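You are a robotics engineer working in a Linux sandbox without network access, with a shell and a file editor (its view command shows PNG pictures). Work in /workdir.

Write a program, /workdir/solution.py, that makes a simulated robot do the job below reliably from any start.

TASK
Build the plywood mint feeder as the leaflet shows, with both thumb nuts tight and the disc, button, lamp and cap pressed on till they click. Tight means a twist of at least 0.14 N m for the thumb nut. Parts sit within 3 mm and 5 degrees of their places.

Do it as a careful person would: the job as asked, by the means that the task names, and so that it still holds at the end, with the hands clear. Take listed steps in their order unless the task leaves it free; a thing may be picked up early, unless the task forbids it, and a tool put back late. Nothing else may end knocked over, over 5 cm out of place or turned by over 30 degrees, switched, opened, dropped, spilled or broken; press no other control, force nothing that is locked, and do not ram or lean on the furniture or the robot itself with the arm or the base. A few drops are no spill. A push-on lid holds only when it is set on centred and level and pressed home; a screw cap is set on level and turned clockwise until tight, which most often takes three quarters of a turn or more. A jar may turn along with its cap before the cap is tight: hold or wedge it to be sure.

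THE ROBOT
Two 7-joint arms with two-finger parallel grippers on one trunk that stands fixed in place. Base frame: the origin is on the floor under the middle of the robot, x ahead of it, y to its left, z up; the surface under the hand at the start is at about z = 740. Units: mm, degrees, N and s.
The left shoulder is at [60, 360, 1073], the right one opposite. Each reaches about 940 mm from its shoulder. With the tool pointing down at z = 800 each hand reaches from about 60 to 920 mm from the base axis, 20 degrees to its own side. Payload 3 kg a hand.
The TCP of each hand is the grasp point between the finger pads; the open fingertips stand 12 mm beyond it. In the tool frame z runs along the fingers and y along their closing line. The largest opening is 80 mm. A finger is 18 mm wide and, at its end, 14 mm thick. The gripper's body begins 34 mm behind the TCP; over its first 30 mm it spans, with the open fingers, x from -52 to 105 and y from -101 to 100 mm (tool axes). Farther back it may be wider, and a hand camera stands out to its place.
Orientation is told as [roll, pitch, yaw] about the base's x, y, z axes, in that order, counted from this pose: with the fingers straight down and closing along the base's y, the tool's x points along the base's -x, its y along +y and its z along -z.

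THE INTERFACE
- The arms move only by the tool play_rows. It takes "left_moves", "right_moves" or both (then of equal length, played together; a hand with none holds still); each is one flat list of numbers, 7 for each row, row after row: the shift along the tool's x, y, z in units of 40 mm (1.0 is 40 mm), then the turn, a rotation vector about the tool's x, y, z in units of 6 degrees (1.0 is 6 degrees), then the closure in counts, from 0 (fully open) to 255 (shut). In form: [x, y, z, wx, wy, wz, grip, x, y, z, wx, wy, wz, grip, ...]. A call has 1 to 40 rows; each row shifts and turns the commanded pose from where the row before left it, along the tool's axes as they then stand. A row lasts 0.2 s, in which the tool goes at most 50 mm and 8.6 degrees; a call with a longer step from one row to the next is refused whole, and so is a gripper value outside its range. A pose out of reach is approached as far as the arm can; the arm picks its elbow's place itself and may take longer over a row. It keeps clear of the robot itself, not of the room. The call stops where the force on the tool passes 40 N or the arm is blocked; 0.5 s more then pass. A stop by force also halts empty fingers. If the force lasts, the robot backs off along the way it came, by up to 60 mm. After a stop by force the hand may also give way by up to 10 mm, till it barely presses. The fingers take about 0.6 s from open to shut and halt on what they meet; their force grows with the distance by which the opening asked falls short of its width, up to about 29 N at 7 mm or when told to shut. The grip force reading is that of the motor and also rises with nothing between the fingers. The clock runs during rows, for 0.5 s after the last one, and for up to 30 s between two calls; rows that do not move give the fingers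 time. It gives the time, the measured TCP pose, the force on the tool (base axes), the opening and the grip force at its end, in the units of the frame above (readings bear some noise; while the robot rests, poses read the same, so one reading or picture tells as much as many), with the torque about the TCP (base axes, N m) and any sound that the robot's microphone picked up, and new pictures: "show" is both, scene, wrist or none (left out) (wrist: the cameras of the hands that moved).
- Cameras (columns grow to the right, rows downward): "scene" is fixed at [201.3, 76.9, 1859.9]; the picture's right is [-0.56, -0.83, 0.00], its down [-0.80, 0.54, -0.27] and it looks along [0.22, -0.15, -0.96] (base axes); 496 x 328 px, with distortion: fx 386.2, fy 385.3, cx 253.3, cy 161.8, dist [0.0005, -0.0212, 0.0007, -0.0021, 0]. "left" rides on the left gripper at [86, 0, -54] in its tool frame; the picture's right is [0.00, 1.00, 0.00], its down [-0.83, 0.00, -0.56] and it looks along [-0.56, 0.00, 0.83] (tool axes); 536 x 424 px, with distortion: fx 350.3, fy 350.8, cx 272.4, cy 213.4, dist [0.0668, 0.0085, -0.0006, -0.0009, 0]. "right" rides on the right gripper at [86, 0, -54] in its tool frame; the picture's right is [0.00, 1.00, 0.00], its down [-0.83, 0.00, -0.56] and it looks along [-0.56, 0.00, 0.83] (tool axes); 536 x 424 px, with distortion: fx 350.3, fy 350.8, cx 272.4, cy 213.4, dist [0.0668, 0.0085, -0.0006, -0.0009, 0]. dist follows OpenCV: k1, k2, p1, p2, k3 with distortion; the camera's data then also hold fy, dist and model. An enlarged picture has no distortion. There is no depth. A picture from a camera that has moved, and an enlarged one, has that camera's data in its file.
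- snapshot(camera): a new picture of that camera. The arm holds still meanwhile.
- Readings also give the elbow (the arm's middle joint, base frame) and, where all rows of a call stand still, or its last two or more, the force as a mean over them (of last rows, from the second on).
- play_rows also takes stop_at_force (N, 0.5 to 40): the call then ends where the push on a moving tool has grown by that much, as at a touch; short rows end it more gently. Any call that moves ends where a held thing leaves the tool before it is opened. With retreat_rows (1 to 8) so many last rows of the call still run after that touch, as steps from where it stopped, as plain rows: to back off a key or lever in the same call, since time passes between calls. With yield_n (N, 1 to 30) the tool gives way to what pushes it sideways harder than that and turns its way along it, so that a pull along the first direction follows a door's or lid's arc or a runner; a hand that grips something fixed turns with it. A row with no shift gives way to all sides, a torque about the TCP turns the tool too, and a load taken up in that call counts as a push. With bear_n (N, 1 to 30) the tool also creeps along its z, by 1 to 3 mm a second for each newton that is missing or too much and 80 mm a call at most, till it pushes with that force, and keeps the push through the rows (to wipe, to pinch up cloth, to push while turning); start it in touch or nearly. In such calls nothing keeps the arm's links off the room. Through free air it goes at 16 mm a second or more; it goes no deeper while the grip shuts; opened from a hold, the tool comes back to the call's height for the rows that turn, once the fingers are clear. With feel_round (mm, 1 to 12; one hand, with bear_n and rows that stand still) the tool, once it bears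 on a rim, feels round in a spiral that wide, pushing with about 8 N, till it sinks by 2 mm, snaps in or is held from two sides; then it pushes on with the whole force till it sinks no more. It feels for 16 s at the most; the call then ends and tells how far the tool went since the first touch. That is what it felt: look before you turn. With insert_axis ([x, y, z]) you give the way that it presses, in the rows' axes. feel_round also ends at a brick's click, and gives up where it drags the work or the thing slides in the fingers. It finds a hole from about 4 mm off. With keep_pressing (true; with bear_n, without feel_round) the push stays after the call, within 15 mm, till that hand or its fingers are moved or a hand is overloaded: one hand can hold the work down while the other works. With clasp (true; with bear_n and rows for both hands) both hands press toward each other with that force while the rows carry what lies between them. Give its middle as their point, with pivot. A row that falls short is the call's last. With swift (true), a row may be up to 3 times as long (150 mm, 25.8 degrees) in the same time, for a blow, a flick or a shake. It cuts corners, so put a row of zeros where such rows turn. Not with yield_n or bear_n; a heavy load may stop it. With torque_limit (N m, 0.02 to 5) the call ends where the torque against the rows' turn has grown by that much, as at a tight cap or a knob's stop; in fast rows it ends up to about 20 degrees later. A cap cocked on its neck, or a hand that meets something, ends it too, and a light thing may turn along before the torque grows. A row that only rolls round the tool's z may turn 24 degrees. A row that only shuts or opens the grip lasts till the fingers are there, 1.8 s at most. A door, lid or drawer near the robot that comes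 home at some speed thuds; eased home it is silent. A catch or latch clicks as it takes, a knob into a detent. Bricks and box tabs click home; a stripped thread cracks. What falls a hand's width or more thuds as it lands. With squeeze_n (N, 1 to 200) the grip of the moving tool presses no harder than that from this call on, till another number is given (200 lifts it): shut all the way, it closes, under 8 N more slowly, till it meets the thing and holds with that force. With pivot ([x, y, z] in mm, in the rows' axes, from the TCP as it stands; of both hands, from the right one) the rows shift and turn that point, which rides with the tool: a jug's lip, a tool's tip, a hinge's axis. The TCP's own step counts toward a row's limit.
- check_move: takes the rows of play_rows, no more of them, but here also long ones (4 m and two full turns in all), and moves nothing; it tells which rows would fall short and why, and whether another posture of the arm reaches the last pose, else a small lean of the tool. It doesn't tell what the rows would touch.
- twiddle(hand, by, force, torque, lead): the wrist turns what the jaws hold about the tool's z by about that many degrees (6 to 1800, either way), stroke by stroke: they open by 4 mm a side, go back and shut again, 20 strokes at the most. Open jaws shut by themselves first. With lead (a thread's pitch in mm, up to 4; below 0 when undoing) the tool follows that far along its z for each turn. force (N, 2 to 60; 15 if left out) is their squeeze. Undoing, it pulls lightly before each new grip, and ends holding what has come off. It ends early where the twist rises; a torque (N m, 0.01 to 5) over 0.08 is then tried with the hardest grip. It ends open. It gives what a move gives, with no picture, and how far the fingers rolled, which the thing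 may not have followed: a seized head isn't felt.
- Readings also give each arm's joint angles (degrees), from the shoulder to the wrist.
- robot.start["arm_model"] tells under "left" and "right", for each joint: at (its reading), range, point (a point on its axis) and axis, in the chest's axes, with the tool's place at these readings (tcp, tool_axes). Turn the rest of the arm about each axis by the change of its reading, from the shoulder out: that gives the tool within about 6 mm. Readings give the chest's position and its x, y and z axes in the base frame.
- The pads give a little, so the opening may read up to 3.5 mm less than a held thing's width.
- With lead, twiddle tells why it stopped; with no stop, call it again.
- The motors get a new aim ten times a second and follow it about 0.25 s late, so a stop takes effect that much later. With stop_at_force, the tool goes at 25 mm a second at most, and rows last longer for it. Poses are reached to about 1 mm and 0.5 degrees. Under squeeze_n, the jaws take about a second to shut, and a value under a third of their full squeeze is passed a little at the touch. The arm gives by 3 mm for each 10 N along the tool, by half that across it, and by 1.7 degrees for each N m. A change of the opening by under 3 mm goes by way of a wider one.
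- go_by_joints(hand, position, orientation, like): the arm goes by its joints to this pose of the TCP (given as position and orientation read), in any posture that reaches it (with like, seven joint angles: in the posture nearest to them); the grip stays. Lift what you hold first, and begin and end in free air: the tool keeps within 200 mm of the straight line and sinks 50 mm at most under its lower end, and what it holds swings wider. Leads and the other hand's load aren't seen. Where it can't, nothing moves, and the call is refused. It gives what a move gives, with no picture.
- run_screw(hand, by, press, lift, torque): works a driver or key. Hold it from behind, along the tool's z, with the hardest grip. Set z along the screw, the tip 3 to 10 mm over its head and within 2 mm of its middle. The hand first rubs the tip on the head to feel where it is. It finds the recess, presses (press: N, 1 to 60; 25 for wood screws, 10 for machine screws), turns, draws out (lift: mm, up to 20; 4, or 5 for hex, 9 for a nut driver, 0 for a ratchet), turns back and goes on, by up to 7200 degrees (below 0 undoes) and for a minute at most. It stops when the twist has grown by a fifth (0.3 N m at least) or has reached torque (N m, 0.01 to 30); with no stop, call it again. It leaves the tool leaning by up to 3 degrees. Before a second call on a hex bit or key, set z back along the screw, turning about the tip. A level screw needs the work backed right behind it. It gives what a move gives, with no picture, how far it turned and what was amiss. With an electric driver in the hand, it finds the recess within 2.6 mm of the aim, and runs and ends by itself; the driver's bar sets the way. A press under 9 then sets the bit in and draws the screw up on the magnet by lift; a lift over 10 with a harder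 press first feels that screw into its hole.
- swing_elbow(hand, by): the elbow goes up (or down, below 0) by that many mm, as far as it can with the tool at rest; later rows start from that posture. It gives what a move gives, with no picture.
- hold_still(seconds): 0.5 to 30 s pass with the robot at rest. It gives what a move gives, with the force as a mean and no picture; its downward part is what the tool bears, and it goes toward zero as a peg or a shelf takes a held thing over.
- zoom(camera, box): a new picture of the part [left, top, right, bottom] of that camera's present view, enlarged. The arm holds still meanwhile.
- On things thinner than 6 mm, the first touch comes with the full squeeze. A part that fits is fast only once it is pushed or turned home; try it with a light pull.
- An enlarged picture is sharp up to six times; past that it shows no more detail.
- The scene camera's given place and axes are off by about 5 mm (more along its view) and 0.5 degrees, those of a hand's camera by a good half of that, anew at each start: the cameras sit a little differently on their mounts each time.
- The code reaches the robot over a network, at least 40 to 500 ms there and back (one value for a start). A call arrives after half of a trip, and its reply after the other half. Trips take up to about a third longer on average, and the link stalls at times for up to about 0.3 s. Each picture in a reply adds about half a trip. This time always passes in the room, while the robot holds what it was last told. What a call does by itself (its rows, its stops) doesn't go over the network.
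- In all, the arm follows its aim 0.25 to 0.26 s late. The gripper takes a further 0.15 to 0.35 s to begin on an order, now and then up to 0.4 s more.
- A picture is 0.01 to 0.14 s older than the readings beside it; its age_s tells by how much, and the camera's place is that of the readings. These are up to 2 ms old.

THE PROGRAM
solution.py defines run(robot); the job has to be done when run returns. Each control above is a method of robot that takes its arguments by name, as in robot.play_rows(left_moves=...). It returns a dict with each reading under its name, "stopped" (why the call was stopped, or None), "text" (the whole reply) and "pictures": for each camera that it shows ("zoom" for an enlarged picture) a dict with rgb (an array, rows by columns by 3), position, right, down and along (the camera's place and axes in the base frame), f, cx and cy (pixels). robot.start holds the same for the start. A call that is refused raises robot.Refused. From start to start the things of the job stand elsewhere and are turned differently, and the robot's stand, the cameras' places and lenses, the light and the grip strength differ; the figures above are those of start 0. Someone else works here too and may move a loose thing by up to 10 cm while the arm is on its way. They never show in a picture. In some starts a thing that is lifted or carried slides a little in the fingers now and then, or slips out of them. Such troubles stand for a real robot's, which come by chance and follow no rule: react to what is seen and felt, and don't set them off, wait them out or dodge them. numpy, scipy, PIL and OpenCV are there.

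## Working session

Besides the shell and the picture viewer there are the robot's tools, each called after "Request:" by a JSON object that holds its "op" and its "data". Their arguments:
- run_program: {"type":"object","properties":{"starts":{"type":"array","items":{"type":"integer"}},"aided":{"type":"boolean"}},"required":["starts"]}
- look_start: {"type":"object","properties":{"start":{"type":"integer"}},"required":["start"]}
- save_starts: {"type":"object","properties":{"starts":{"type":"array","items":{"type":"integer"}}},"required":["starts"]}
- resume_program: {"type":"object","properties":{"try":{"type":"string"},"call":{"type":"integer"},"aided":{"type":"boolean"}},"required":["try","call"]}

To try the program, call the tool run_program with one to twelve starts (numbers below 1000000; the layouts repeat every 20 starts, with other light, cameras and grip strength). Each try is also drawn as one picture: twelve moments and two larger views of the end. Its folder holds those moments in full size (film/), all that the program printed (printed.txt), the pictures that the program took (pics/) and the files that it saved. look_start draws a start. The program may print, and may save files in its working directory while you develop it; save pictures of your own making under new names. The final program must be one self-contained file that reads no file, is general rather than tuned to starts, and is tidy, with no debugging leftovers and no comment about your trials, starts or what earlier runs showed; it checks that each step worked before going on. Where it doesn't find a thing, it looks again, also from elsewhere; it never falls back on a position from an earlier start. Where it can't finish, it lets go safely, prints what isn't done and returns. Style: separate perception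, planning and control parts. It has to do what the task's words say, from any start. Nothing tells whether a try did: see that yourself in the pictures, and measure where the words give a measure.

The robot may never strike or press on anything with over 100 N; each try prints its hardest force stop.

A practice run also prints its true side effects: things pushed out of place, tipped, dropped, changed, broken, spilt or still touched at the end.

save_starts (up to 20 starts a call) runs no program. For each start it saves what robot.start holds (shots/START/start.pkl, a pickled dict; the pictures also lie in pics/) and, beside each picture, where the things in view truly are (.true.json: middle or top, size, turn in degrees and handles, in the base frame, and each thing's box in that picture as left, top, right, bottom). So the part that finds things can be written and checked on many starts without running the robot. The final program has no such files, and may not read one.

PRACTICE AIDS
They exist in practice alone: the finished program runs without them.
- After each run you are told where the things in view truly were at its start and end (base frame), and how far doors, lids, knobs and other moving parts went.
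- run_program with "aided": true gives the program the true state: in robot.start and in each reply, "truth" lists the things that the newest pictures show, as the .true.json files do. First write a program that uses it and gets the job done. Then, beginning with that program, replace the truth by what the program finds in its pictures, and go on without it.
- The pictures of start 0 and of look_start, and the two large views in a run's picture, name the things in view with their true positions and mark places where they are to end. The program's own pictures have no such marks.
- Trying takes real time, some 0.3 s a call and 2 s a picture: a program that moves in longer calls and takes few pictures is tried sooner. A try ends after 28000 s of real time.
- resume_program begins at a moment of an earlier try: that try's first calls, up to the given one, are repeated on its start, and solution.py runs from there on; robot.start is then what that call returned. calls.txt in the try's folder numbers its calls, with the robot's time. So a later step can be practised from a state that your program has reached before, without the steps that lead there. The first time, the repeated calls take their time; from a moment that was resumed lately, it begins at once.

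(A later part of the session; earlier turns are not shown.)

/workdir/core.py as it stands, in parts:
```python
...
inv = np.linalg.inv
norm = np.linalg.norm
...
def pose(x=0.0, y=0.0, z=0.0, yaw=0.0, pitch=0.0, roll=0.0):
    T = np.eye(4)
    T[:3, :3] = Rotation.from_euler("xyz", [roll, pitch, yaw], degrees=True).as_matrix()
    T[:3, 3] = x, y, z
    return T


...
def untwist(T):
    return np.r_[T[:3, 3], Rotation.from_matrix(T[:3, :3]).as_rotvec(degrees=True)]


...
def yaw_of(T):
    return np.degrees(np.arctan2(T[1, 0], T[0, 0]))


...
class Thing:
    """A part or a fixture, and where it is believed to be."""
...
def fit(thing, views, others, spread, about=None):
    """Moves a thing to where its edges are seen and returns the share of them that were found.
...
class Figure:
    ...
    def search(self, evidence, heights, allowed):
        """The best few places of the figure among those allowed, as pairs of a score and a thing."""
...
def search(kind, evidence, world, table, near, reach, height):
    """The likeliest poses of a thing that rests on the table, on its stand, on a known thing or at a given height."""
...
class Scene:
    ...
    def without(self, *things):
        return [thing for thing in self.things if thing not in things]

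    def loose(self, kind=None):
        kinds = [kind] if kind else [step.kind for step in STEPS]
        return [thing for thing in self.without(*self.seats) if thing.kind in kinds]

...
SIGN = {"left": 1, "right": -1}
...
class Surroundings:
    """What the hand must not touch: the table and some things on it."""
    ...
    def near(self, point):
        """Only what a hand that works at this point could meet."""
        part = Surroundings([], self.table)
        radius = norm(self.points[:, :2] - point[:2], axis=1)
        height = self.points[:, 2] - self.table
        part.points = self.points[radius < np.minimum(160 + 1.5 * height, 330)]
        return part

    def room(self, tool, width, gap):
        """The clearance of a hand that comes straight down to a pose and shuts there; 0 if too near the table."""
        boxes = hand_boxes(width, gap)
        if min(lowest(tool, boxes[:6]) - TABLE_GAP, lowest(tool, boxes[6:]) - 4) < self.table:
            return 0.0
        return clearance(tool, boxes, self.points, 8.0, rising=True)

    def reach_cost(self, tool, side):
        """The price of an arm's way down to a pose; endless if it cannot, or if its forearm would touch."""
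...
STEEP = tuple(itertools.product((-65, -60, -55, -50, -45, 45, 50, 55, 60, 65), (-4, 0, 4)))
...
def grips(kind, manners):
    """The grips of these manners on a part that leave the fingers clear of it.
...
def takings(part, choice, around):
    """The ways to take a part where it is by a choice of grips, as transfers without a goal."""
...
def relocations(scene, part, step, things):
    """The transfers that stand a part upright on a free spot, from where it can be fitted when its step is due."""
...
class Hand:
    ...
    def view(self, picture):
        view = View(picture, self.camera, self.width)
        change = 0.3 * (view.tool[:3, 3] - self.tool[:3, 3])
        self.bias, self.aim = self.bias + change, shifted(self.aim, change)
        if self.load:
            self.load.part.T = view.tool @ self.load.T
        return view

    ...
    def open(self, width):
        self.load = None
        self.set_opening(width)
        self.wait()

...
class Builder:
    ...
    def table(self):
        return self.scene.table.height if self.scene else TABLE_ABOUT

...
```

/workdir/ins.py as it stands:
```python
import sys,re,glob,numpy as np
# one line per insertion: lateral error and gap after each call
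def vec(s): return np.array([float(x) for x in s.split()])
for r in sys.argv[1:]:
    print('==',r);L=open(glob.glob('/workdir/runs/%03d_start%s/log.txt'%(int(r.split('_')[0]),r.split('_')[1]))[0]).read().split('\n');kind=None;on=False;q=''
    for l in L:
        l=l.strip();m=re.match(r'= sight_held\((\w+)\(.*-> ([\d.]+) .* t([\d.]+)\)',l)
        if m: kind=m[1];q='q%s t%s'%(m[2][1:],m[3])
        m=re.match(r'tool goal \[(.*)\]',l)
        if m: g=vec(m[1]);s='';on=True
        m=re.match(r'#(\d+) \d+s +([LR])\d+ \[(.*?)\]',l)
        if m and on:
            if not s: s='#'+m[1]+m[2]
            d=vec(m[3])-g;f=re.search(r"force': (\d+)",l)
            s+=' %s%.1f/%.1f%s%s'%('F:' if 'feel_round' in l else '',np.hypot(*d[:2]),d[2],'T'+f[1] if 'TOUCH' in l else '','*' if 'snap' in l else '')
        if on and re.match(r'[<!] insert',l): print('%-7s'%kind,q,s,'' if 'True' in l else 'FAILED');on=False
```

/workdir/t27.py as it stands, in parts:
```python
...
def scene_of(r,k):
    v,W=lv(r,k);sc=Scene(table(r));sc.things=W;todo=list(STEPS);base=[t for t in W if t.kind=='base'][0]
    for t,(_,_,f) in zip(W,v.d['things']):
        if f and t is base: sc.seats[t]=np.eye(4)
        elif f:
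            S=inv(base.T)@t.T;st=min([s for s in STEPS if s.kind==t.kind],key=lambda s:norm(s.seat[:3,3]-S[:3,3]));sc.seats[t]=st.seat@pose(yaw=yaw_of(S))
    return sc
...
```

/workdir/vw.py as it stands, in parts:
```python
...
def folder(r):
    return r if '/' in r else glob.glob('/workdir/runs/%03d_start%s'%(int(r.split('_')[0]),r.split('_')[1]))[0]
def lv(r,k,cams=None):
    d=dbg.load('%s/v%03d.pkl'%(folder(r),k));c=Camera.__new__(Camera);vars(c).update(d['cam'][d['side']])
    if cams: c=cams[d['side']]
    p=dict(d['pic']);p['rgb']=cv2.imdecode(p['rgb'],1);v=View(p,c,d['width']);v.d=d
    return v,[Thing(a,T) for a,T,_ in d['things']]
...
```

```bash
cd /workdir; for a in "26_91 134" "26_89 173" "25_49 171" "21_44 193" "22_73 257"; do set -- $a; f=$(ls -d runs/0${1%_*}_start${1#*_}); echo == $1; grep -n "#$2 " $f/log.txt | cut -d: -f1 | while read n; do sed -n "$((n-5)),$((n+12))p" $f/log.txt | sed -E 's/^ +//; s/ +/ /g; s/cpu.*//' | cut -c1-230; done; done
```

```text
== 26_91
#131 294s R18 [481.9 -98.5 886.3] F[ 0. -0.3 -0.3] M[ 0.01 -0.02 0.01] w5.6 j7 -47 
= sight_held(brace(482.1 -99.0 857.5 y84.1 t0.2), view42, False) -> 0.95 (482.1 -98.5 857.5 y84.0 t0.4) belief-truth [0.11 0.41 0.48] yaw 0.0 
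= sight_feeder(view43, 0.50) -> True base(428.0 -92.2 740.1 y-95.9 t0.0) belief-truth [-0.04 -0.15 0.14] yaw 0.1 
tool goal [481.64 -97.52 830.61]
> insert((481.7 -97.7 801.6 y84.1 t0.0), 30.00, [2], False)
#134 296s R3 [481.6 -97.8 861.2] F[-0.1 -0.6 -0.4] M[0. 0. 0.] w5.6 j7 -45 {'stop_at_force': 4} 
#135 299s R18 [481.5 -97.9 845.1] F[-0.9 -0.1 0.1] M[ 0.01 -0.01 0.01] w5.6 j7 -43 {'stop_at_force': 4} TOUCH 
#136 301s R11 [481.8 -98.4 842.2] F[-0.4 0.1 -0.7] M[-0.02 -0.02 -0.03] w5.6 j7 -43 {'stop_at_force': 8} TOUCH 
#137 318s R2 [482.8 -96.5 840.3] F[-3.1 1.5 9.5] M[-0.12 0.14 -0.04] w5.6 j7 -43 {'bear_n': 8, 'feel_round': 2.5} the right tool went since the first touch: [1.1, 1.7, -1.6]
#138 319s R8 [482.4 -96.4 840. ] F[-0.9 1.3 0.6] M[-0.02 0.02 0.03] w5.6 j7 -43 {'stop_at_force': 4} TOUCH 
#139 321s R9 [482.7 -95.3 840.2] F[-1.9 0.2 0.6] M[-0.02 0.05 0.04] w5.6 j7 -42 {'stop_at_force': 12} TOUCH 
< insert False
#140 323s R3 [484. -96.7 874. ] F[-0.6 -0.3 -0.6] M[0.03 0.01 0.01] w5.6 j7 -46 {'stop_at_force': 12} 
#141 324s R1 [480.8 -99.1 887.2] F[0.6 0.4 0. ] M[ 0.01 0.01 -0.01] w5.6 j7 -47 
= sight_held(brace(481.0 -99.5 858.3 y84.2 t0.1), view44, True) -> 0.89 (480.7 -101.1 860.4 y84.3 t4.3) belief-truth [-0.09 1.02 1.35] yaw 0.3 
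= sight_feeder(view45, 0.50) -> True base(428.1 -92.4 740.0 y-96.0 t0.0) belief-truth [ 0.06 -0.39 -0.01] yaw 0.0 
tool goal [481.56 -98.14 828.43]
> insert((481.8 -98.0 801.5 y84.0 t0.0), 30.00, [2], False)
== 26_89
#170 412s L15 [580.2 -0.4 885.7] F[-0.2 0.2 -0.2] M[ 0. -0.01 0.02] w5.3 j7 -50 
= sight_held(brace(582.1 24.4 857.4 y85.8 t0.3), view49, False) -> 0.97 (582.4 24.0 857.1 y86.0 t1.1) belief-truth [ 0.13 -0.8 1.05] yaw -0.0 
= sight_feeder(view50, 0.50) -> True base(528.4 27.5 740.4 y-94.3 t0.0) belief-truth [ 0.39 -0.48 0.37] yaw -0.3 
tool goal [580.37 -1.34 830.32]
> insert((582.2 23.5 801.9 y85.7 t0.0), 30.00, [2], False)
#173 415s L3 [581.6 -1.8 863. ] F[ 0.3 -0.2 -0.4] M[0.02 0. 0.05] w5.3 j7 -49 {'stop_at_force': 4} 
#174 416s L1 [581. -1.5 863.1] F[ 0.5 0.9 -0.2] M[-0.01 0.01 -0.01] w5.3 j7 -50 {'stop_at_force': 4} 
#175 417s L1 [581.1 -1.4 863.1] F[ 0.5 -1.3 -0.4] M[ 0.02 -0.03 -0.02] w5.3 j7 -50 {'stop_at_force': 4} 
#176 421s L20 [580. 0.1 846.3] F[1. 0.6 0.6] M[-0.04 -0.04 0.03] w5.3 j7 -49 {'stop_at_force': 4} TOUCH 
#177 423s L12 [579.8 0.1 846. ] F[ 1.8 -1.2 -0.1] M[-0.05 -0.08 0.02] w5.3 j7 -49 {'stop_at_force': 8} TOUCH 
#178 440s L2 [578.2 -0.7 842.4] F[ 4.6 -0.2 6.9] M[ 0. -0.08 0.24] w5.3 j7 -51 {'bear_n': 8, 'feel_round': 2.5} the left tool went since the first touch: [-1.4, 0.3, -3.4]
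#179 442s L9 [577.6 -0.2 842.8] F[2. 0.1 0.4] M[ 0. -0.07 0.09] w5.3 j7 -51 {'stop_at_force': 4} TOUCH 
#180 444s L11 [577.5 -0.3 842.5] F[ 2.7 1. -0.1] M[-0.05 -0.06 0.12] w5.3 j7 -51 {'stop_at_force': 12} TOUCH 
< insert False
#181 446s L3 [576.2 -0.6 878.3] F[-0.1 -0.8 -0.5] M[-0.01 0. 0.03] w5.3 j7 -52 {'stop_at_force': 12} 
#182 447s L1 [579.2 -1.3 885.4] F[ 0.7 0.6 -0.6] M[-0.03 0.03 0.02] w5.3 j7 -50 
= sight_held(brace(581.2 23.0 857.2 y85.6 t0.1), view51, True) -> 0.89 (581.1 22.2 852.7 y85.7 t1.6) belief-truth [ 0.13 -0.37 -2.35] yaw 0.7 
= sight_feeder(view52, 0.50) -> True base(525.5 23.6 740.3 y-95.4 t0.0) belief-truth [-0.48 -3.43 0.34] yaw -0.4 
== 25_49
#168 405s L17 [476.1 33.7 884.5] F[ 0.1 -0.1 -0.1] M[ 0.03 -0.01 0.02] w5.2 j7 -39 
= sight_held(brace(476.3 34.2 856.1 y85.8 t0.1), view48, False) -> 0.98 (475.5 24.9 855.2 y85.6 t0.5) belief-truth [-0.43 -1.02 -0.82] yaw -0.4 
= sight_feeder(view49, 0.50) -> True base(528.9 28.1 739.9 y-94.3 t0.0) belief-truth [-0.06 0.07 -0.1 ] yaw -0.3 
tool goal [475.61 40.67 830.78]
> insert((475.1 32.1 801.4 y85.7 t0.0), 30.00, [2], False)
#171 409s L3 [475.9 40.1 863.4] F[-0.4 -0.6 -0.4] M[ 0.03 -0.01 -0.03] w5.2 j7 -36 {'stop_at_force': 4} 
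#172 410s L1 [476. 40.1 863.5] F[ 0.5 -0.4 -0.3] M[0. 0. 0.02] w5.2 j7 -36 {'stop_at_force': 4} 
#173 411s L1 [475.5 40.9 863.8] F[-1.2 -0.5 -0.4] M[ 0.02 -0.01 0. ] w5.2 j7 -36 {'stop_at_force': 4} 
#174 414s L20 [476.1 40. 845.4] F[ 0.1 -0.3 1. ] M[-0.06 0. 0.01] w5.2 j7 -34 {'stop_at_force': 4} TOUCH 
#175 416s L11 [476.1 39.5 843.8] F[-0.1 0.5 -0.2] M[-0.02 -0.02 -0.02] w5.2 j7 -34 {'stop_at_force': 8} TOUCH 
#176 435s L2 [471.7 39.6 830.5] F[2.6 0.2 6.9] M[-0.05 -0.08 0.01] w5.2 j7 -33 {'bear_n': 8, 'feel_round': 2.5} the left tool went since the first touch: [-3.9, 0.3, -0.4]
< insert True
> release()
#177 437s L1 [472.1 39.5 830.4] F[ 0. -0.5 -0.3] M[ 0.02 0.01 -0.01] w13.2 j7 -33 
#178 439s L6 [468.7 41.2 887.4] F[-0.5 0.3 1. ] M[ 0. 0.04 -0.01] w13.2 j7 -40 
= sight_feeder(view50, 0.50) -> True base(529.6 27.9 740.0 y-94.2 t0.0) belief-truth [0.62 0.93 0.04] yaw -0.2 
= sight_fitted(brace(475.8 31.9 801.5 y85.8 t0.0), view50) -> True (475.8 31.0 801.5 y85.7 t0.0) belief-truth [ 0.81 -0.99 -0.5 ] yaw -0.3 
> carry_out(step:plate)
== 21_44
#190 470s R17 [364.8 -38.8 886.5] F[-0.1 -0.9 -0.6] M[-0.02 -0.01 -0.01] w5.2 j7 -39 
= sight_held(brace(365.3 -40.8 858.7 y89.7 t0.1), view63, False) -> 0.90 (365.3 -39.1 858.7 y89.9 t0.2) belief-truth [ 0.3 0.82 -0.29] yaw -0.1 
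= sight_feeder(view64, 0.50) -> True base(418.6 -39.4 739.8 y-90.3 t0.0) belief-truth [ 0.6 -0.42 -0.25] yaw -0.3 
tool goal [364.23 -38.8 829.2 ]
> insert((364.6 -39.2 801.3 y89.7 t0.0), 30.00, [2], False)
#193 473s R3 [363.7 -38.2 861. ] F[-0.9 0.1 -0.8] M[-0.05 0. 0. ] w5.2 j7 -30 {'stop_at_force': 4} 
#194 474s R1 [364.7 -39.4 861.1] F[ 1.1 -0.4 -0.4] M[-0.02 0. 0. ] w5.2 j7 -30 {'stop_at_force': 4} 
#195 475s R1 [364. -38.8 862.8] F[-0.8 -1.5 1. ] M[ 0.04 -0.02 0.01] w5.2 j7 -31 {'stop_at_force': 4} 
#196 478s R20 [364.8 -40. 844.5] F[-0.1 1.6 1.2] M[ 0.04 -0.01 -0.01] w5.2 j7 -26 {'stop_at_force': 4} TOUCH 
#197 480s R12 [364.6 -39.2 843.7] F[-0.3 0.1 -0.2] M[-0.02 0.03 0.03] w5.2 j7 -26 {'stop_at_force': 8} TOUCH 
#198 498s R2 [360.5 -38.5 829.9] F[ 3.7 -0.8 7.9] M[-0.01 -0.09 -0.05] w5.2 j7 -23 {'bear_n': 8, 'feel_round': 2.5} the right tool went since the first touch: [-3.9, 0.5, 0.6]
< insert True
> release()
#199 500s R1 [360.8 -38.7 829.8] F[-0.5 1.2 -0.1] M[-0.01 -0.01 -0.03] w13.4 j7 -23 
#200 502s R6 [359.1 -37.8 887.5] F[ 0.6 -0.2 0.5] M[ 0. -0.01 -0.02] w13.4 j7 -39 
= sight_feeder(view65, 0.50) -> True base(418.6 -39.7 739.9 y-90.1 t0.0) belief-truth [ 0.63 -0.71 -0.15] yaw -0.1 
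= sight_fitted(brace(364.6 -39.6 801.4 y89.9 t0.0), view65) -> True (364.6 -38.9 801.3 y89.7 t0.0) belief-truth [ 0.55 0.14 -0.75] yaw -0.3 
> carry_out(step:plate)
== 22_73
#254 710s R26 [474.9 -60.5 886.5] F[ 0.5 -0.1 -0.5] M[ 0.02 0.03 -0.01] w5.4 j7 -87 
= sight_held(brace(475.1 -87.8 856.7 y90.8 t0.2), view67, False) -> 0.94 (475.5 -87.0 856.3 y91.0 t0.7) belief-truth [ 0.51 -2.19 0.28] yaw 0.0 
= sight_feeder(view68, 0.50) -> True base(528.9 -87.9 739.0 y-89.2 t0.0) belief-truth [-0.15 0.1 -0.99] yaw -0.2 
tool goal [474.2 -61.87 830.62]
> insert((474.9 -88.6 800.5 y90.8 t0.0), 30.00, [2], False)
#257 714s R3 [475.3 -62.6 863.5] F[-0.7 -0.3 0. ] M[-0.02 -0.02 0.03] w5.4 j7 -88 {'stop_at_force': 4} 
#258 715s R1 [473.5 -61.2 862.7] F[ 0.2 -0.3 -0.2] M[ 0. 0.03 -0.03] w5.4 j7 -87 {'stop_at_force': 4} 
#259 716s R1 [474.2 -61.5 863.5] F[-0.4 0.4 0.8] M[0.02 0.02 0.02] w5.4 j7 -88 {'stop_at_force': 4} 
#260 719s R20 [474.3 -62.1 845.7] F[ 0.8 -0.8 0.4] M[ 0. 0.02 -0.01] w5.4 j7 -88 {'stop_at_force': 4} TOUCH 
#261 722s R11 [474.4 -61.8 832.3] F[ 0.2 0. -0.1] M[0.05 0. 0. ] w5.4 j7 -88 {'stop_at_force': 8} TOUCH 
#262 724s R9 [474.2 -62.5 832. ] F[-0.3 -0.8 0.6] M[0.03 0.02 0.01] w5.4 j7 -88 {'stop_at_force': 12} TOUCH 
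< insert True
> release()
#263 726s R1 [474.2 -62.5 832. ] F[-0.1 1.2 0.2] M[-0.01 -0.01 -0.03] w13.6 j7 -88 
#264 728s R6 [475.1 -62.5 891.1] F[ 0.6 -0.5 0.2] M[0.01 0. 0.01] w13.6 j7 -87 
= sight_feeder(view69, 0.50) -> True base(529.0 -88.1 738.9 y-89.2 t0.0) belief-truth [ 0.04 -0.13 -1.1 ] yaw -0.2 
= sight_fitted(brace(475.0 -88.9 800.4 y90.8 t0.0), view69) -> True (475.3 -88.1 800.8 y91.1 t0.0) belief-truth [ 0.29 -0.09 -1.19] yaw 0.1 
> carry_out(step:plate)
```

```bash
cd /workdir; python3 ins.py $(ls runs | grep -E '^02[124-6]' | sed -E 's/^0([0-9]+)_start/\1_/') 2>&1 > o1.txt; grep -vc == o1.txt; awk '/^==/{r=$2;next} /F:|FAILED/{print r, $0}' o1.txt | grep -v brace | cut -c1-170
```

```text
640
21_41 cap     q.91 t0.6 #451R 1.6/13.4 0.5/11.7 0.7/12.7 0.8/9.3T4 0.7/12.4 0.3/12.5 0.4/9.3T4 0.6/12.5 0.7/12.4 0.7/12.6 0.5/9.5T4 0.8/9.4T8 F:2.7/2.9 2.7/2.9T4 2.6/1.7T
21_44 nut     q.84 t0.1 #496R 1.5/7.2 0.8/7.3 0.8/6.0 0.6/3.8T4 1.5/6.1 1.0/7.4 0.7/6.2 0.4/3.8T4 0.2/3.8T8 F:4.1/-1.1 
21_44 cap     q.91 t1.2 #566R 0.7/14.3 0.7/12.4 0.6/12.4 0.3/8.6T4 1.4/8.2T8 F:1.0/0.5* 
21_45 lamp    q.59 t1.1 #241R 0.8/14.6 0.5/14.8 0.4/14.6 0.8/5.4T4 0.7/5.4T6 FAILED
21_45 cap     q.84 t2.2 #503R 0.8/12.3 0.6/12.3 0.5/12.1 0.6/8.5T4 0.8/8.5T8 F:0.8/0.2* 
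21_46 board   q.67 t0.3 #117L 2.0/9.7T4 FAILED
21_49 spacer  q.81 t0.9 #59R 1.1/23.4T4 1.0/23.4T6 FAILED
21_49 wall    q.90 t0.6 #189L 1.4/11.3 1.3/11.9 0.7/11.8 0.9/4.4T4 0.8/4.5T8 F:4.7/3.3 4.8/3.3T4 5.4/3.6T12 FAILED
21_49 wall    q.91 t0.3 #201L 1.4/11.7T4 1.5/11.7 0.7/11.5 0.7/11.3 0.3/3.9T4 0.4/3.8T8 F:4.6/3.6 3.7/3.7T4 3.6/3.7T12 FAILED
21_49 wall    q.88 t0.6 #214L 2.5/11.5T4 1.0/12.7 0.6/11.7 0.4/11.6 0.2/3.2T4 0.2/3.2T8 F:1.8/3.4 1.9/3.4T4 2.4/3.4T12 FAILED
21_49 wall    q.93 t1.7 #227L 1.1/12.3 0.8/11.2 0.5/11.3 0.8/3.2T4 0.9/3.5T8 F:7.0/2.9 7.0/3.0T4 6.6/3.1T12 FAILED
21_49 wall    q.87 t1.6 #238L 1.5/14.2 0.8/14.9 0.9/14.7 1.8/11.3T4 0.5/14.2 0.4/15.0 0.7/3.4T4 0.6/3.3T6 FAILED
21_49 wall    q.92 t0.1 #259L 0.8/8.3 0.7/11.8 0.4/11.6 0.2/8.1T4 0.6/7.1T8 F:0.6/0.1 
22_60 plate   q.92 t0.3 #250L 0.8/19.5 0.7/20.5 0.5/20.5 0.4/17.9T4 0.8/17.7T8 F:2.0/-0.4 
22_63 wall    q.85 t0.3 #139L 1.5/12.3 0.5/11.3 1.0/11.3 1.1/7.0T4 1.1/7.0T8 F:0.8/-0.1 
22_73 plate   q.94 t0.4 #282L 0.4/21.7 1.3/9.6T4 0.2/9.5T8 F:0.5/-1.9 
24_42 wall    q.00 t0.1 #97L 1.4/11.6 0.6/11.2 0.4/11.1 0.4/7.2T4 0.5/6.7T8 F:3.9/-0.5 
24_42 plate   q.94 t0.0 #177L 1.8/20.4 1.5/20.9 1.3/20.5 2.3/18.0T4 0.4/20.0 0.1/17.7T4 1.0/10.6T8 F:0.5/0.3 
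24_42 deck    q.93 t0.4 #218R 1.1/8.3 0.8/8.0 1.1/8.6 1.8/6.0T4 0.5/7.7 1.6/5.8T4 0.9/8.1 0.6/8.4 0.5/9.2 1.9/6.2T4 1.8/6.1T8 F:3.8/4.9 3.9/4.9T4 4.4/4.9T12 FAILED
24_49 battery q.77 t0.6 #88L 1.1/8.2 1.2/7.6 0.7/7.0 1.2/3.5T4 0.9/3.4T8 F:3.1/-1.4 
24_55 nut     q.79 t0.2 #394L 0.2/7.3 0.2/3.5T4 1.1/3.3T8 F:1.4/-2.1 
24_56 cap     q.84 t2.0 #438R 0.5/12.0 0.1/13.2 0.3/8.0T4 1.0/6.6T8 F:2.8/1.3 3.3/1.3T4 3.4/-0.1T14* 
25_49 plate   q.88 t0.4 #190L 0.3/19.4 1.1/17.0T4 0.7/20.1 0.6/20.4 0.6/20.2 1.6/11.9T4 0.5/8.7T8 F:3.0/-1.3 
25_49 tube    q.72 t0.4 #490L 1.8/26.9 1.2/27.5 0.7/28.3 2.2/24.8T4 0.7/27.3 0.6/26.4 0.5/28.2 0.6/24.8T4 1.1/27.7 0.8/27.9 0.6/26.9 2.1/24.8T4 0.9/24.6T6 0.5/24.6T8 FAIL
25_49 tube    q.74 t0.2 #508L 2.1/28.7 0.9/27.4 0.2/27.8 1.1/24.6T4 0.6/28.0 0.4/27.8 0.4/24.7T4 0.2/27.1 0.1/24.2T4 0.5/24.2T6 1.1/24.7T8 FAILED
25_49 cap     q.86 t3.0 #546R 3.6/10.6 1.2/13.2 0.9/13.0 1.1/8.2T4 0.4/7.9T8 F:2.5/7.4 2.9/7.4T4 3.2/7.7T14 3.3/7.2T20 FAILED
25_57 wall    q.86 t0.6 #160L 1.4/15.1T4 1.2/15.1T8 1.2/15.1T12 FAILED
25_80 tube    q.86 t1.1 #402R 0.7/27.5 0.8/27.5 1.1/27.5 0.4/24.4T4 0.2/24.3T6 0.1/24.3T8 FAILED
25_83 board   q.69 t1.7 #80L 0.4/8.7 0.5/7.4T4 0.6/7.7 0.3/7.5 0.3/7.2T4 0.0/7.5 0.4/7.1T4 0.3/6.8T8 F:3.5/0.9 
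25_90 cap     q.92 t2.5 #461R 1.6/11.8 0.7/12.8 0.6/12.8 1.7/8.5T4 1.3/8.2T8 F:3.0/7.5 2.8/7.9T4 2.9/7.8T14 3.2/7.6T20 FAILED
25_90 cap     q.92 t0.8 #474R 1.8/13.6 1.2/12.6 0.2/12.4 0.7/8.4T4 1.1/8.4T8 F:3.6/0.5* 
26_81 cap     q.85 t2.7 #458L 0.6/11.7 1.2/12.7 0.7/12.6 0.9/8.0T4 0.5/7.3T8 F:1.0/-0.3* 
26_85 wall    q.82 t0.4 #88L 0.4/12.8T4 0.3/6.2T8 F:2.1/6.3 2.0/6.2T4 2.0/6.1T12 FAILED
26_85 plate   q.95 t0.3 #166L 1.1/19.7 0.3/20.7 1.3/18.3T4 0.6/20.3 0.6/21.2 0.3/20.2 0.5/18.1T4 1.2/20.6 0.7/20.3 0.6/20.4 0.9/18.4T4 0.7/17.3T8 F:1.4/9.1 1.4/8.7T4 1.8/
26_85 lamp    q.61 t0.3 #249R 0.7/13.8 1.1/14.6 0.6/14.6 0.3/7.7T4 0.3/7.7T6 FAILED
26_88 cap     q.80 t2.0 #457R 0.6/13.1 0.6/12.2 0.6/12.1 1.1/8.6T4 1.6/8.6T8 F:2.1/8.5 2.6/8.5T4 1.8/3.6T14 1.6/2.8T20 FAILED
26_88 cap     q.87 t17.9 #470R 1.2/12.5 1.1/12.2 0.3/12.2 0.4/9.6T4 0.5/9.6T8 F:1.9/8.5 2.4/9.3T4 2.6/9.0T14 3.3/8.3T20 FAILED
26_89 tube    q.83 t1.2 #490R 0.3/26.9 0.8/24.6T4 0.8/27.8 0.7/27.4 0.6/27.5 0.4/24.6T4 0.4/24.6T6 0.5/24.6T8 FAILED
26_91 plate   q.95 t0.3 #209L 1.7/20.1 0.8/20.8 0.3/20.8 0.8/18.0T4 0.4/20.8 0.3/17.6T4 0.3/6.2T8 F:0.8/-28.1 
26_97 dish    q.79 t0.9 #37L 1.0/8.2 1.0/7.3 0.7/7.1 0.6/4.4T4 0.6/7.1 0.4/8.2 0.5/4.0T4 0.2/3.6T8 F:0.5/-0.5 
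26_97 spacer  q.73 t1.1 #257R 0.2/40.6 0.0/38.9T4 0.7/38.8T8 F:1.7/39.0 2.2/38.9T4 3.3/38.9T12 FAILED
26_97 cap     q.83 t2.9 #430R 0.6/13.0 0.8/13.0 0.7/11.6 0.2/7.7T4 0.6/7.6T8 F:2.4/7.5 2.2/7.6T4 2.8/7.5T14 2.6/7.6T20 FAILED
```

```bash
cd /workdir; grep -n "REVERSIBLE" src/*.py; sed -n '/^class Finding/,$p' src/d_search.py; cat t27.py | head -30; python3 --version
```

```text
src/b_models.py:153:REVERSIBLE = {"plate": 6, "bridge": 6, "spacer": 25}
src/d_search.py:262:    if thing.kind in REVERSIBLE and T[2, 2] < 0:
src/d_search.py:263:        T = T @ pose(z=REVERSIBLE[thing.kind], roll=180)
class Finding:
    """A pose of a thing; its merit ranks it among others, and its match, up to 1, tells how sure it is."""

    def __init__(self, thing, score=0.0):
        self.thing = thing
        self.odds = 1.0 if thing.upright else 0.75 if thing.T[2, 2] > -0.5 else 0.45
        self.merit, self.match, self.gain, self.edges = score * self.odds, 0.0, 0.0, 0.0

    def refine(self, evidence, world, table, free=False):
        """Fits the thing to the edges in the views that show most of it; unless free, it keeps its rest."""
        thing = self.thing
        views = [e.view for e in sorted(evidence, key=lambda e: -(e.outline(thing) & e.usable).sum())[:3]]
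        loose, turn = 1.5 + thing.radius / 50, 1.5 + 100 / thing.radius
        levels = floors(thing.kind, thing.upright, table)
        if free:
            fit(thing, views, world, (loose, loose, loose, 1.5 * turn, 1.5 * turn, 1.5 * turn),
                frame(thing.middle, np.eye(3)))
            thing.T = plainest(thing)
        elif len(levels) > 1 and len(views) > 1 and thing.T[2, 3] < levels[1] + 1 and tilt_of(thing.T) < 0.1:
            fit(thing, views, world, (loose, loose, 8, 0, 0, turn))
            thing.T[2, 3] = levels[abs(levels - thing.T[2, 3]).argmin()]
        self.edges = fit(thing, views, world, (loose, loose, 0, 0, 0, turn))
        self.gain, covered = sum(e.gain(thing) for e in evidence)
        covered += thing.bulk / 8
        self.merit = self.gain / np.sqrt(covered) * (0.1 + self.edges) ** 2 * self.odds
        self.match = self.edges * np.sqrt(np.clip(4 * self.gain / covered, 0, 1))
        return self

    def rival(self, evidence):
        """The likeliest pose among those that are merely turned on the spot."""
        middle = pose(*self.thing.middle)
        turned = [Thing(self.thing.kind, middle @ pose(yaw=turn) @ inv(middle) @ self.thing.T)
                  for turn in (range(15, 360, 15) if self.thing.kind == "disc" else [180])]
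        return Finding(max(turned, key=lambda thing: sum(e.gain(thing)[0] for e in evidence)))


def search(kind, evidence, world, table, near, reach, height):
    """The likeliest poses of a thing that rests on the table, on its stand, on a known thing or at a given height."""
    tops = {round(thing.T[2, 3] + solid.high) for thing in world if tilt_of(thing.T) < 3
            for solid in thing.solids if solid.at[2, 2] == 1} if kind not in FURNITURE and not height else ()
    ground = cKDTree(np.vstack([np.zeros((1, 3))] + [thing.cloud for thing in world]))
    found = []
    for k, rest in enumerate(rests(kind)):
        levels = [height] if height else floors(kind, k == 0, table)

        def allowed(places):
            borne = np.isin(places[:, 2], levels) | (ground.query(places[:, :3], distance_upper_bound=4)[0] < 4)
            return borne & (norm(places[:, :2] - near[:2], axis=1) < reach) & table.holds(places)

        figure, own = Figure(kind, rest), []
        heights = levels if k == 0 and kind in RACKED else np.r_[np.repeat(levels, 1 + len(tops) // 6), list(tops)]
        for score, thing in sorted(figure.search(evidence, heights, allowed), key=lambda pair: -pair[0]):
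            if not any(same_pose(thing, other.thing) for other in own):
                own.append(Finding(thing, score * 0.9 ** len(own)))
        found += own
    return sorted(found, key=lambda finding: -finding.merit)


def find(kind, evidence, world, table, near=np.zeros(2), reach=np.inf, height=None):
    """The best supported finding of a thing of this kind; one without a match if there is none."""
    found = search(kind, evidence, world, table, near, reach, height)
    if not found:
        return Finding(Thing(kind, np.eye(4)))
    share, count = (0.5, 3) if found[0].thing.radius > 50 else (0.4, 8)
    short = [finding for finding in found if finding.merit >= share * found[0].merit][:count]
    best = max((finding.refine(evidence, world, table) for finding in short), key=lambda finding: finding.merit)
    if kind not in TWO_FOLD and not (kind in ROUND and abs(best.thing.T[2, 2]) > 0.9):
        best = max(best, best.rival(evidence).refine(evidence, world, table), key=lambda finding: finding.gain)
    return best


def rough_poses(kind, evidence, world, table, near, reach):
    """Where a thing might rest at any height up to that of the things round it, the likeliest first."""
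    ground = np.vstack([[(*near[:2], table.height)], *(thing.cloud for thing in world if thing.kind != "leaflet")])
    top = ground[norm(ground[:, :2] - near[:2], axis=1) < reach + Thing(kind, np.eye(4)).radius, 2].max()

    def allowed(places):
        return (norm(places[:, :2] - near[:2], axis=1) < reach) & table.holds(places)

    found = [pair for rest in rests(kind)
             for pair in Figure(kind, rest).search(evidence, np.arange(table.height, top + 8, 4), allowed)]
    return [thing for _, thing in sorted(found, key=lambda pair: -pair[0])]


def find_fallen(kind, evidence, world, table, near, reach, guesses):
    """The best supported finding of a thing that may also lean on others or lie near one of some guessed poses."""
    def rated(thing):
        gain, covered = sum(e.gain(thing) for e in evidence)
        return Finding(thing, gain / np.sqrt(covered + thing.bulk / 8))

    plain = find(kind, evidence, world, table, near, reach)
    starts = rough_poses(kind, evidence, world, table, near, reach)[:6] + [plain.thing] * int(plain.gain > 0)
    figure = Figure(kind)
    found = [rated(figure.climb(thing, evidence, table.height)) for thing in starts]
    for best in sorted(found, key=lambda finding: -finding.merit)[:1]:
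        found += [rated(figure.climb(thing, evidence, table.height))
                  for thing in figure.turned_about(best.thing.middle, evidence)]
    short = []
    for finding in sorted(found, key=lambda finding: -finding.merit):
        if len(short) < 5 and not any(same_pose(finding.thing, other.thing) for other in short):
            short.append(finding)
    guessed = [Thing(kind, T) for T in guesses]
    guessed.sort(key=lambda thing: -fit(thing, [e.view for e in evidence], world, (5, 5, 4, 4, 4, 6)))
    short += map(Finding, guessed[:2])
    best = max((finding.refine(evidence, world, table, True) for finding in short),
               key=lambda finding: finding.merit, default=plain)
    return best if best.merit > 1.25 * plain.merit else plain
from vw import *
import time
def scene_of(r,k):
    v,W=lv(r,k);sc=Scene(table(r));sc.things=W;todo=list(STEPS);base=[t for t in W if t.kind=='base'][0]
    for t,(_,_,f) in zip(W,v.d['things']):
        if f and t is base: sc.seats[t]=np.eye(4)
        elif f:
            S=inv(base.T)@t.T;st=min([s for s in STEPS if s.kind==t.kind],key=lambda s:norm(s.seat[:3,3]-S[:3,3]));sc.seats[t]=st.seat@pose(yaw=yaw_of(S))
    return sc
if __name__=='__main__':
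    sc=scene_of('20_43',94);p=sc.loose('spacer')[0];print(p.T);step=STEPS[14]
    around=Surroundings(sc.without(p),sc.table.height)
    G=grips('spacer',STEEP);print(len(G),[(round(180-tilt_of(g.T)),g.depth) for g in G])
    for g in G[:20]:
        tool=p.T@g.T;print(np.round(tool[2,:3],2),around.near(p.middle).room(tool,18))
Python 3.13.15
```

```bash
cd /workdir; cat > t49.py <<'E'
from t27 import *
sc=scene_of('26_85',93);p=sc.loose('spacer')[0];step=sc.due;print(step.kind,np.round(p.T,2))
around=Surroundings(sc.without(p),sc.table.height)
for t in sc.things:
    if norm(t.cloud-p.middle,axis=1).min()<200: print(t.kind,np.round(t.T[:3,3]),round(yaw_of(t.T)),round(norm(t.cloud-p.middle,axis=1).min()))
G=grips('spacer',STEEP);print(len(G))
for T in (p.T,p.T@pose(z=25,roll=180)):
    q=Thing('spacer',T);print(np.round(T[:3,2],2),len(list(takings(q,G,around))),len(relocations(sc,q,step,sc.without(p))))
    for g in G:
        tool=T@g.T
        if tool[2,2]<-.4: print('  ',np.round(tool[2,:3],2),g.depth,round(around.near(p.middle).room(tool,g.width,18),1),[round(around.near(p.middle).reach_cost(tool,s),1) for s in SIGN]) if g.depth==6 and abs((inv(g.T)[:3,3])[0])<30 and np.random.rand()<.3 else 0
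E
python3 t49.py
```

```text
spacer [[   0.32    0.      0.95  621.86]
 [   0.95   -0.     -0.32 -163.39]
 [  -0.      1.     -0.    746.43]
 [   0.      0.      0.      1.  ]]
leaflet [711.  72. 740.] -9 53
base [461.  76. 739.] -90 172
deck riser [ 386. -190.  740.] -90 198
holder [ 536. -166.  740.] 0 61
nut [578. -72. 740.] -172 100
spacer [ 622. -163.  746.] 71 4
180
[ 0.95 -0.32 -0.  ] 0 0
   [-0.5   0.   -0.87] 6 0.0 [inf, 0.0]
   [ 0.42 -0.   -0.91] 6 0.0 [inf, 0.0]
   [-0.5   0.   -0.87] 6 0.0 [inf, 0.0]
   [-0.42  0.   -0.91] 6 0.0 [inf, 0.0]
   [ 0.5  -0.   -0.87] 6 0.0 [inf, 0.0]
[-0.95  0.32  0.  ] 2 0
   [ 0.42  0.   -0.91] 6 0.0 [np.float64(0.6), 0.0]
   [ 0.5   0.   -0.87] 6 0.0 [np.float64(0.6), 0.0]
   [ 0.71  0.   -0.71] 6 0.0 [inf, 0.0]
   [-0.71 -0.   -0.71] 6 0.0 [inf, inf]
   [-0.64 -0.   -0.77] 6 0.0 [inf, inf]
   [-0.57 -0.   -0.82] 6 0.0 [inf, inf]
   [-0.5  -0.   -0.87] 6 0.0 [np.float64(0.6), np.float64(1.4)]
   [ 0.57  0.   -0.82] 6 0.0 [inf, 0.0]
   [ 0.64  0.   -0.77] 6 0.0 [inf, 0.0]
   [ 0.71  0.   -0.71] 6 0.0 [inf, 0.0]
   [-0.64 -0.   -0.77] 6 0.0 [inf, inf]
   [-0.57 -0.   -0.82] 6 0.0 [inf, inf]
   [-0.5  -0.   -0.87] 6 0.0 [np.float64(0.7), np.float64(1.3)]
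   [-0.42 -0.   -0.91] 6 0.0 [np.float64(0.6), np.float64(0.3)]
```

```bash
cd /workdir; cat > t50.py <<'E'
import re,sys,glob
# quality of sight_fitted over all recent runs
from t27 import *
for r in sys.argv[1:]:
    L=open(folder(r)+'/log.txt').read().split('\n');out=''
    for l in L:
        m=re.search(r'= sight_fitted\((\w+)\(([-\d.]+) ([-\d.]+).*view(\d+)\) -> (\w+)',l)
        if m:
            v,W=lv(r,int(m[4]));c=[t for t in W if t.kind==m[1]];p=min(c,key=lambda t:norm(t.T[:2,3]-[float(m[2]),float(m[3])]))
            seen=Thing(p.kind,p.T);q=fit(seen,[v],[o for o in W if o is not p],(1,1,1,1,1,1));off=untwist(inv(p.T)@seen.T)
            out+=' %s%s %.2f'%(m[1][:4],'' if m[5]=='True' else '!',q)
    print(r,out)
E
python3 t50.py 26_91 26_89 26_81 26_85 26_86 26_88 26_94 26_97 25_48 25_49 25_80 25_83 25_87 25_90 25_51
```

```text
26_91  dish 0.84 batt 0.63 boar 0.87 wall 0.94 wall 0.93 brac! 0.38 brac 0.68 brac! 0.19 brac 0.64 plat! 0.18 plat! 0.31
26_89  dish 0.63 batt 0.75 boar 0.81 wall 0.76 wall 0.66 brac 0.88 brac 0.79 plat 0.91 serv 0.94 deck 0.97 butt 0.96 lamp 0.94 disc 0.86 spac 0.79 spac 0.53 brid 0.84 nut 0.90 nut 0.94 tube 0.95 cap 0.88
26_81  dish 0.75 batt 0.81 boar 0.84 wall 0.97 wall 0.96 brac 0.97 brac 0.91 plat 0.91 serv 0.97 deck 0.94 butt 0.93 lamp 0.88 disc 1.00 spac 0.79 spac 0.86 brid 0.88 nut 0.92 nut 0.81 tube 0.91 cap 0.94
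26_85  dish 0.78 batt 0.75 boar 0.84 wall 0.96 wall 0.97 brac 0.90 brac 0.96 plat 0.84 serv 0.95 deck 0.96 butt 0.99 lamp 0.85 disc 0.98 spac 0.66
26_86  dish 0.90 batt 0.81 boar 0.84 wall 0.94 wall 0.93 brac 0.96 brac 0.86 plat 0.92 serv 0.94 deck 0.96 butt 0.94 lamp 0.90 disc 0.97 spac 0.94 spac 0.86 brid 0.91 nut 0.84 nut 0.74 tube 0.86 cap 0.97
26_88  dish 0.84 batt 0.73 boar 0.73 wall 0.94 wall 0.89 brac 0.96 brac 0.95 plat 0.86 serv 0.98 deck 0.90 butt 0.95 lamp 0.91 disc 0.97 spac 0.85 spac 0.77 brid 0.89 nut 0.45 nut 0.89 tube 0.94 cap 0.82
26_94  dish 0.88 batt 0.77 boar 0.87 wall 0.73 wall 0.84 brac 0.92 brac 0.97 plat 0.90 serv 0.94 deck 0.96 butt 0.94 lamp 0.99 disc 0.97 spac 0.83 spac 0.67 brid 0.83 nut 0.90 nut 0.85 tube 0.87 cap 0.85
26_97  dish 0.77 batt 0.77 boar 0.88 wall 0.98 wall 0.96 brac 0.98 brac 0.95 plat 0.93 serv 0.96 deck 0.92 butt 0.98 lamp 0.91 disc 0.96 spac 0.57 spac 0.93 brid 0.86 nut 0.83 nut 0.63 tube 0.89 cap 0.94
25_48  dish 0.64 batt 0.66 boar 0.81 wall 0.96 wall 0.87 brac 0.91 brac 0.85 plat 0.84 serv 0.95 deck 0.90 butt 0.91 lamp 0.93 disc 0.92 spac 0.74 spac 0.65 brid 0.83 nut 0.87 nut 0.84 tube 0.87 cap 0.87
25_49  dish 0.69 batt 0.76 boar 0.78 wall 0.91 wall 0.90 brac 0.87 brac 0.73 plat 0.89 serv 0.93 deck 0.95 butt 0.94 lamp 0.94 disc 0.86 spac 0.64 spac 0.61 brid 0.83 nut 0.90 nut 0.91 tube 0.82 cap 0.95
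25_80  dish 0.77 batt 0.79 boar 0.85 wall 0.96 wall 0.94 brac 0.97 brac 0.98 plat 0.88 serv 0.94 deck 0.93 butt 0.87 lamp 0.83 disc 0.96 spac 0.69 spac 0.59 brid 0.87 nut 0.86 nut 0.91 tube 0.98 cap 0.84
25_83  dish 0.65 batt 0.70 boar 0.86 wall 0.96 wall 0.92 brac 0.98 brac 0.94 plat 0.94 serv 0.95 deck 0.93 butt 0.88 lamp 0.89 disc 0.97 spac 0.73 spac 0.65 brid 0.87 nut 0.62 nut 0.52 tube 0.95 cap 0.94
25_87  dish 0.92 batt 0.80 boar 0.86 wall 0.95 wall 0.93 brac 0.95 brac 0.91 plat 0.88 serv 0.95 deck 0.95 butt 0.89 lamp 0.93 disc 0.98 spac 0.64 spac 0.49 brid 0.85 nut 0.95 nut 0.46 tube 0.87 cap 0.95
25_90  dish 0.69 batt 0.72 boar 0.82 wall 0.66 wall 0.67 brac 0.92 brac 0.74 plat 0.90 serv 0.97 deck 0.97 butt 0.74 lamp 0.94 disc 0.78 spac 0.77 spac 0.67 brid 0.85 nut 0.90 nut 0.86 tube 0.95 cap 0.96
25_51  dish 0.75 batt 0.63 boar 0.81 wall 0.79 wall 0.96 brac 0.86 brac 0.97 plat 0.93 serv 0.98 deck 0.96 butt 0.96 lamp 0.92 disc 0.99 spac 0.79
```

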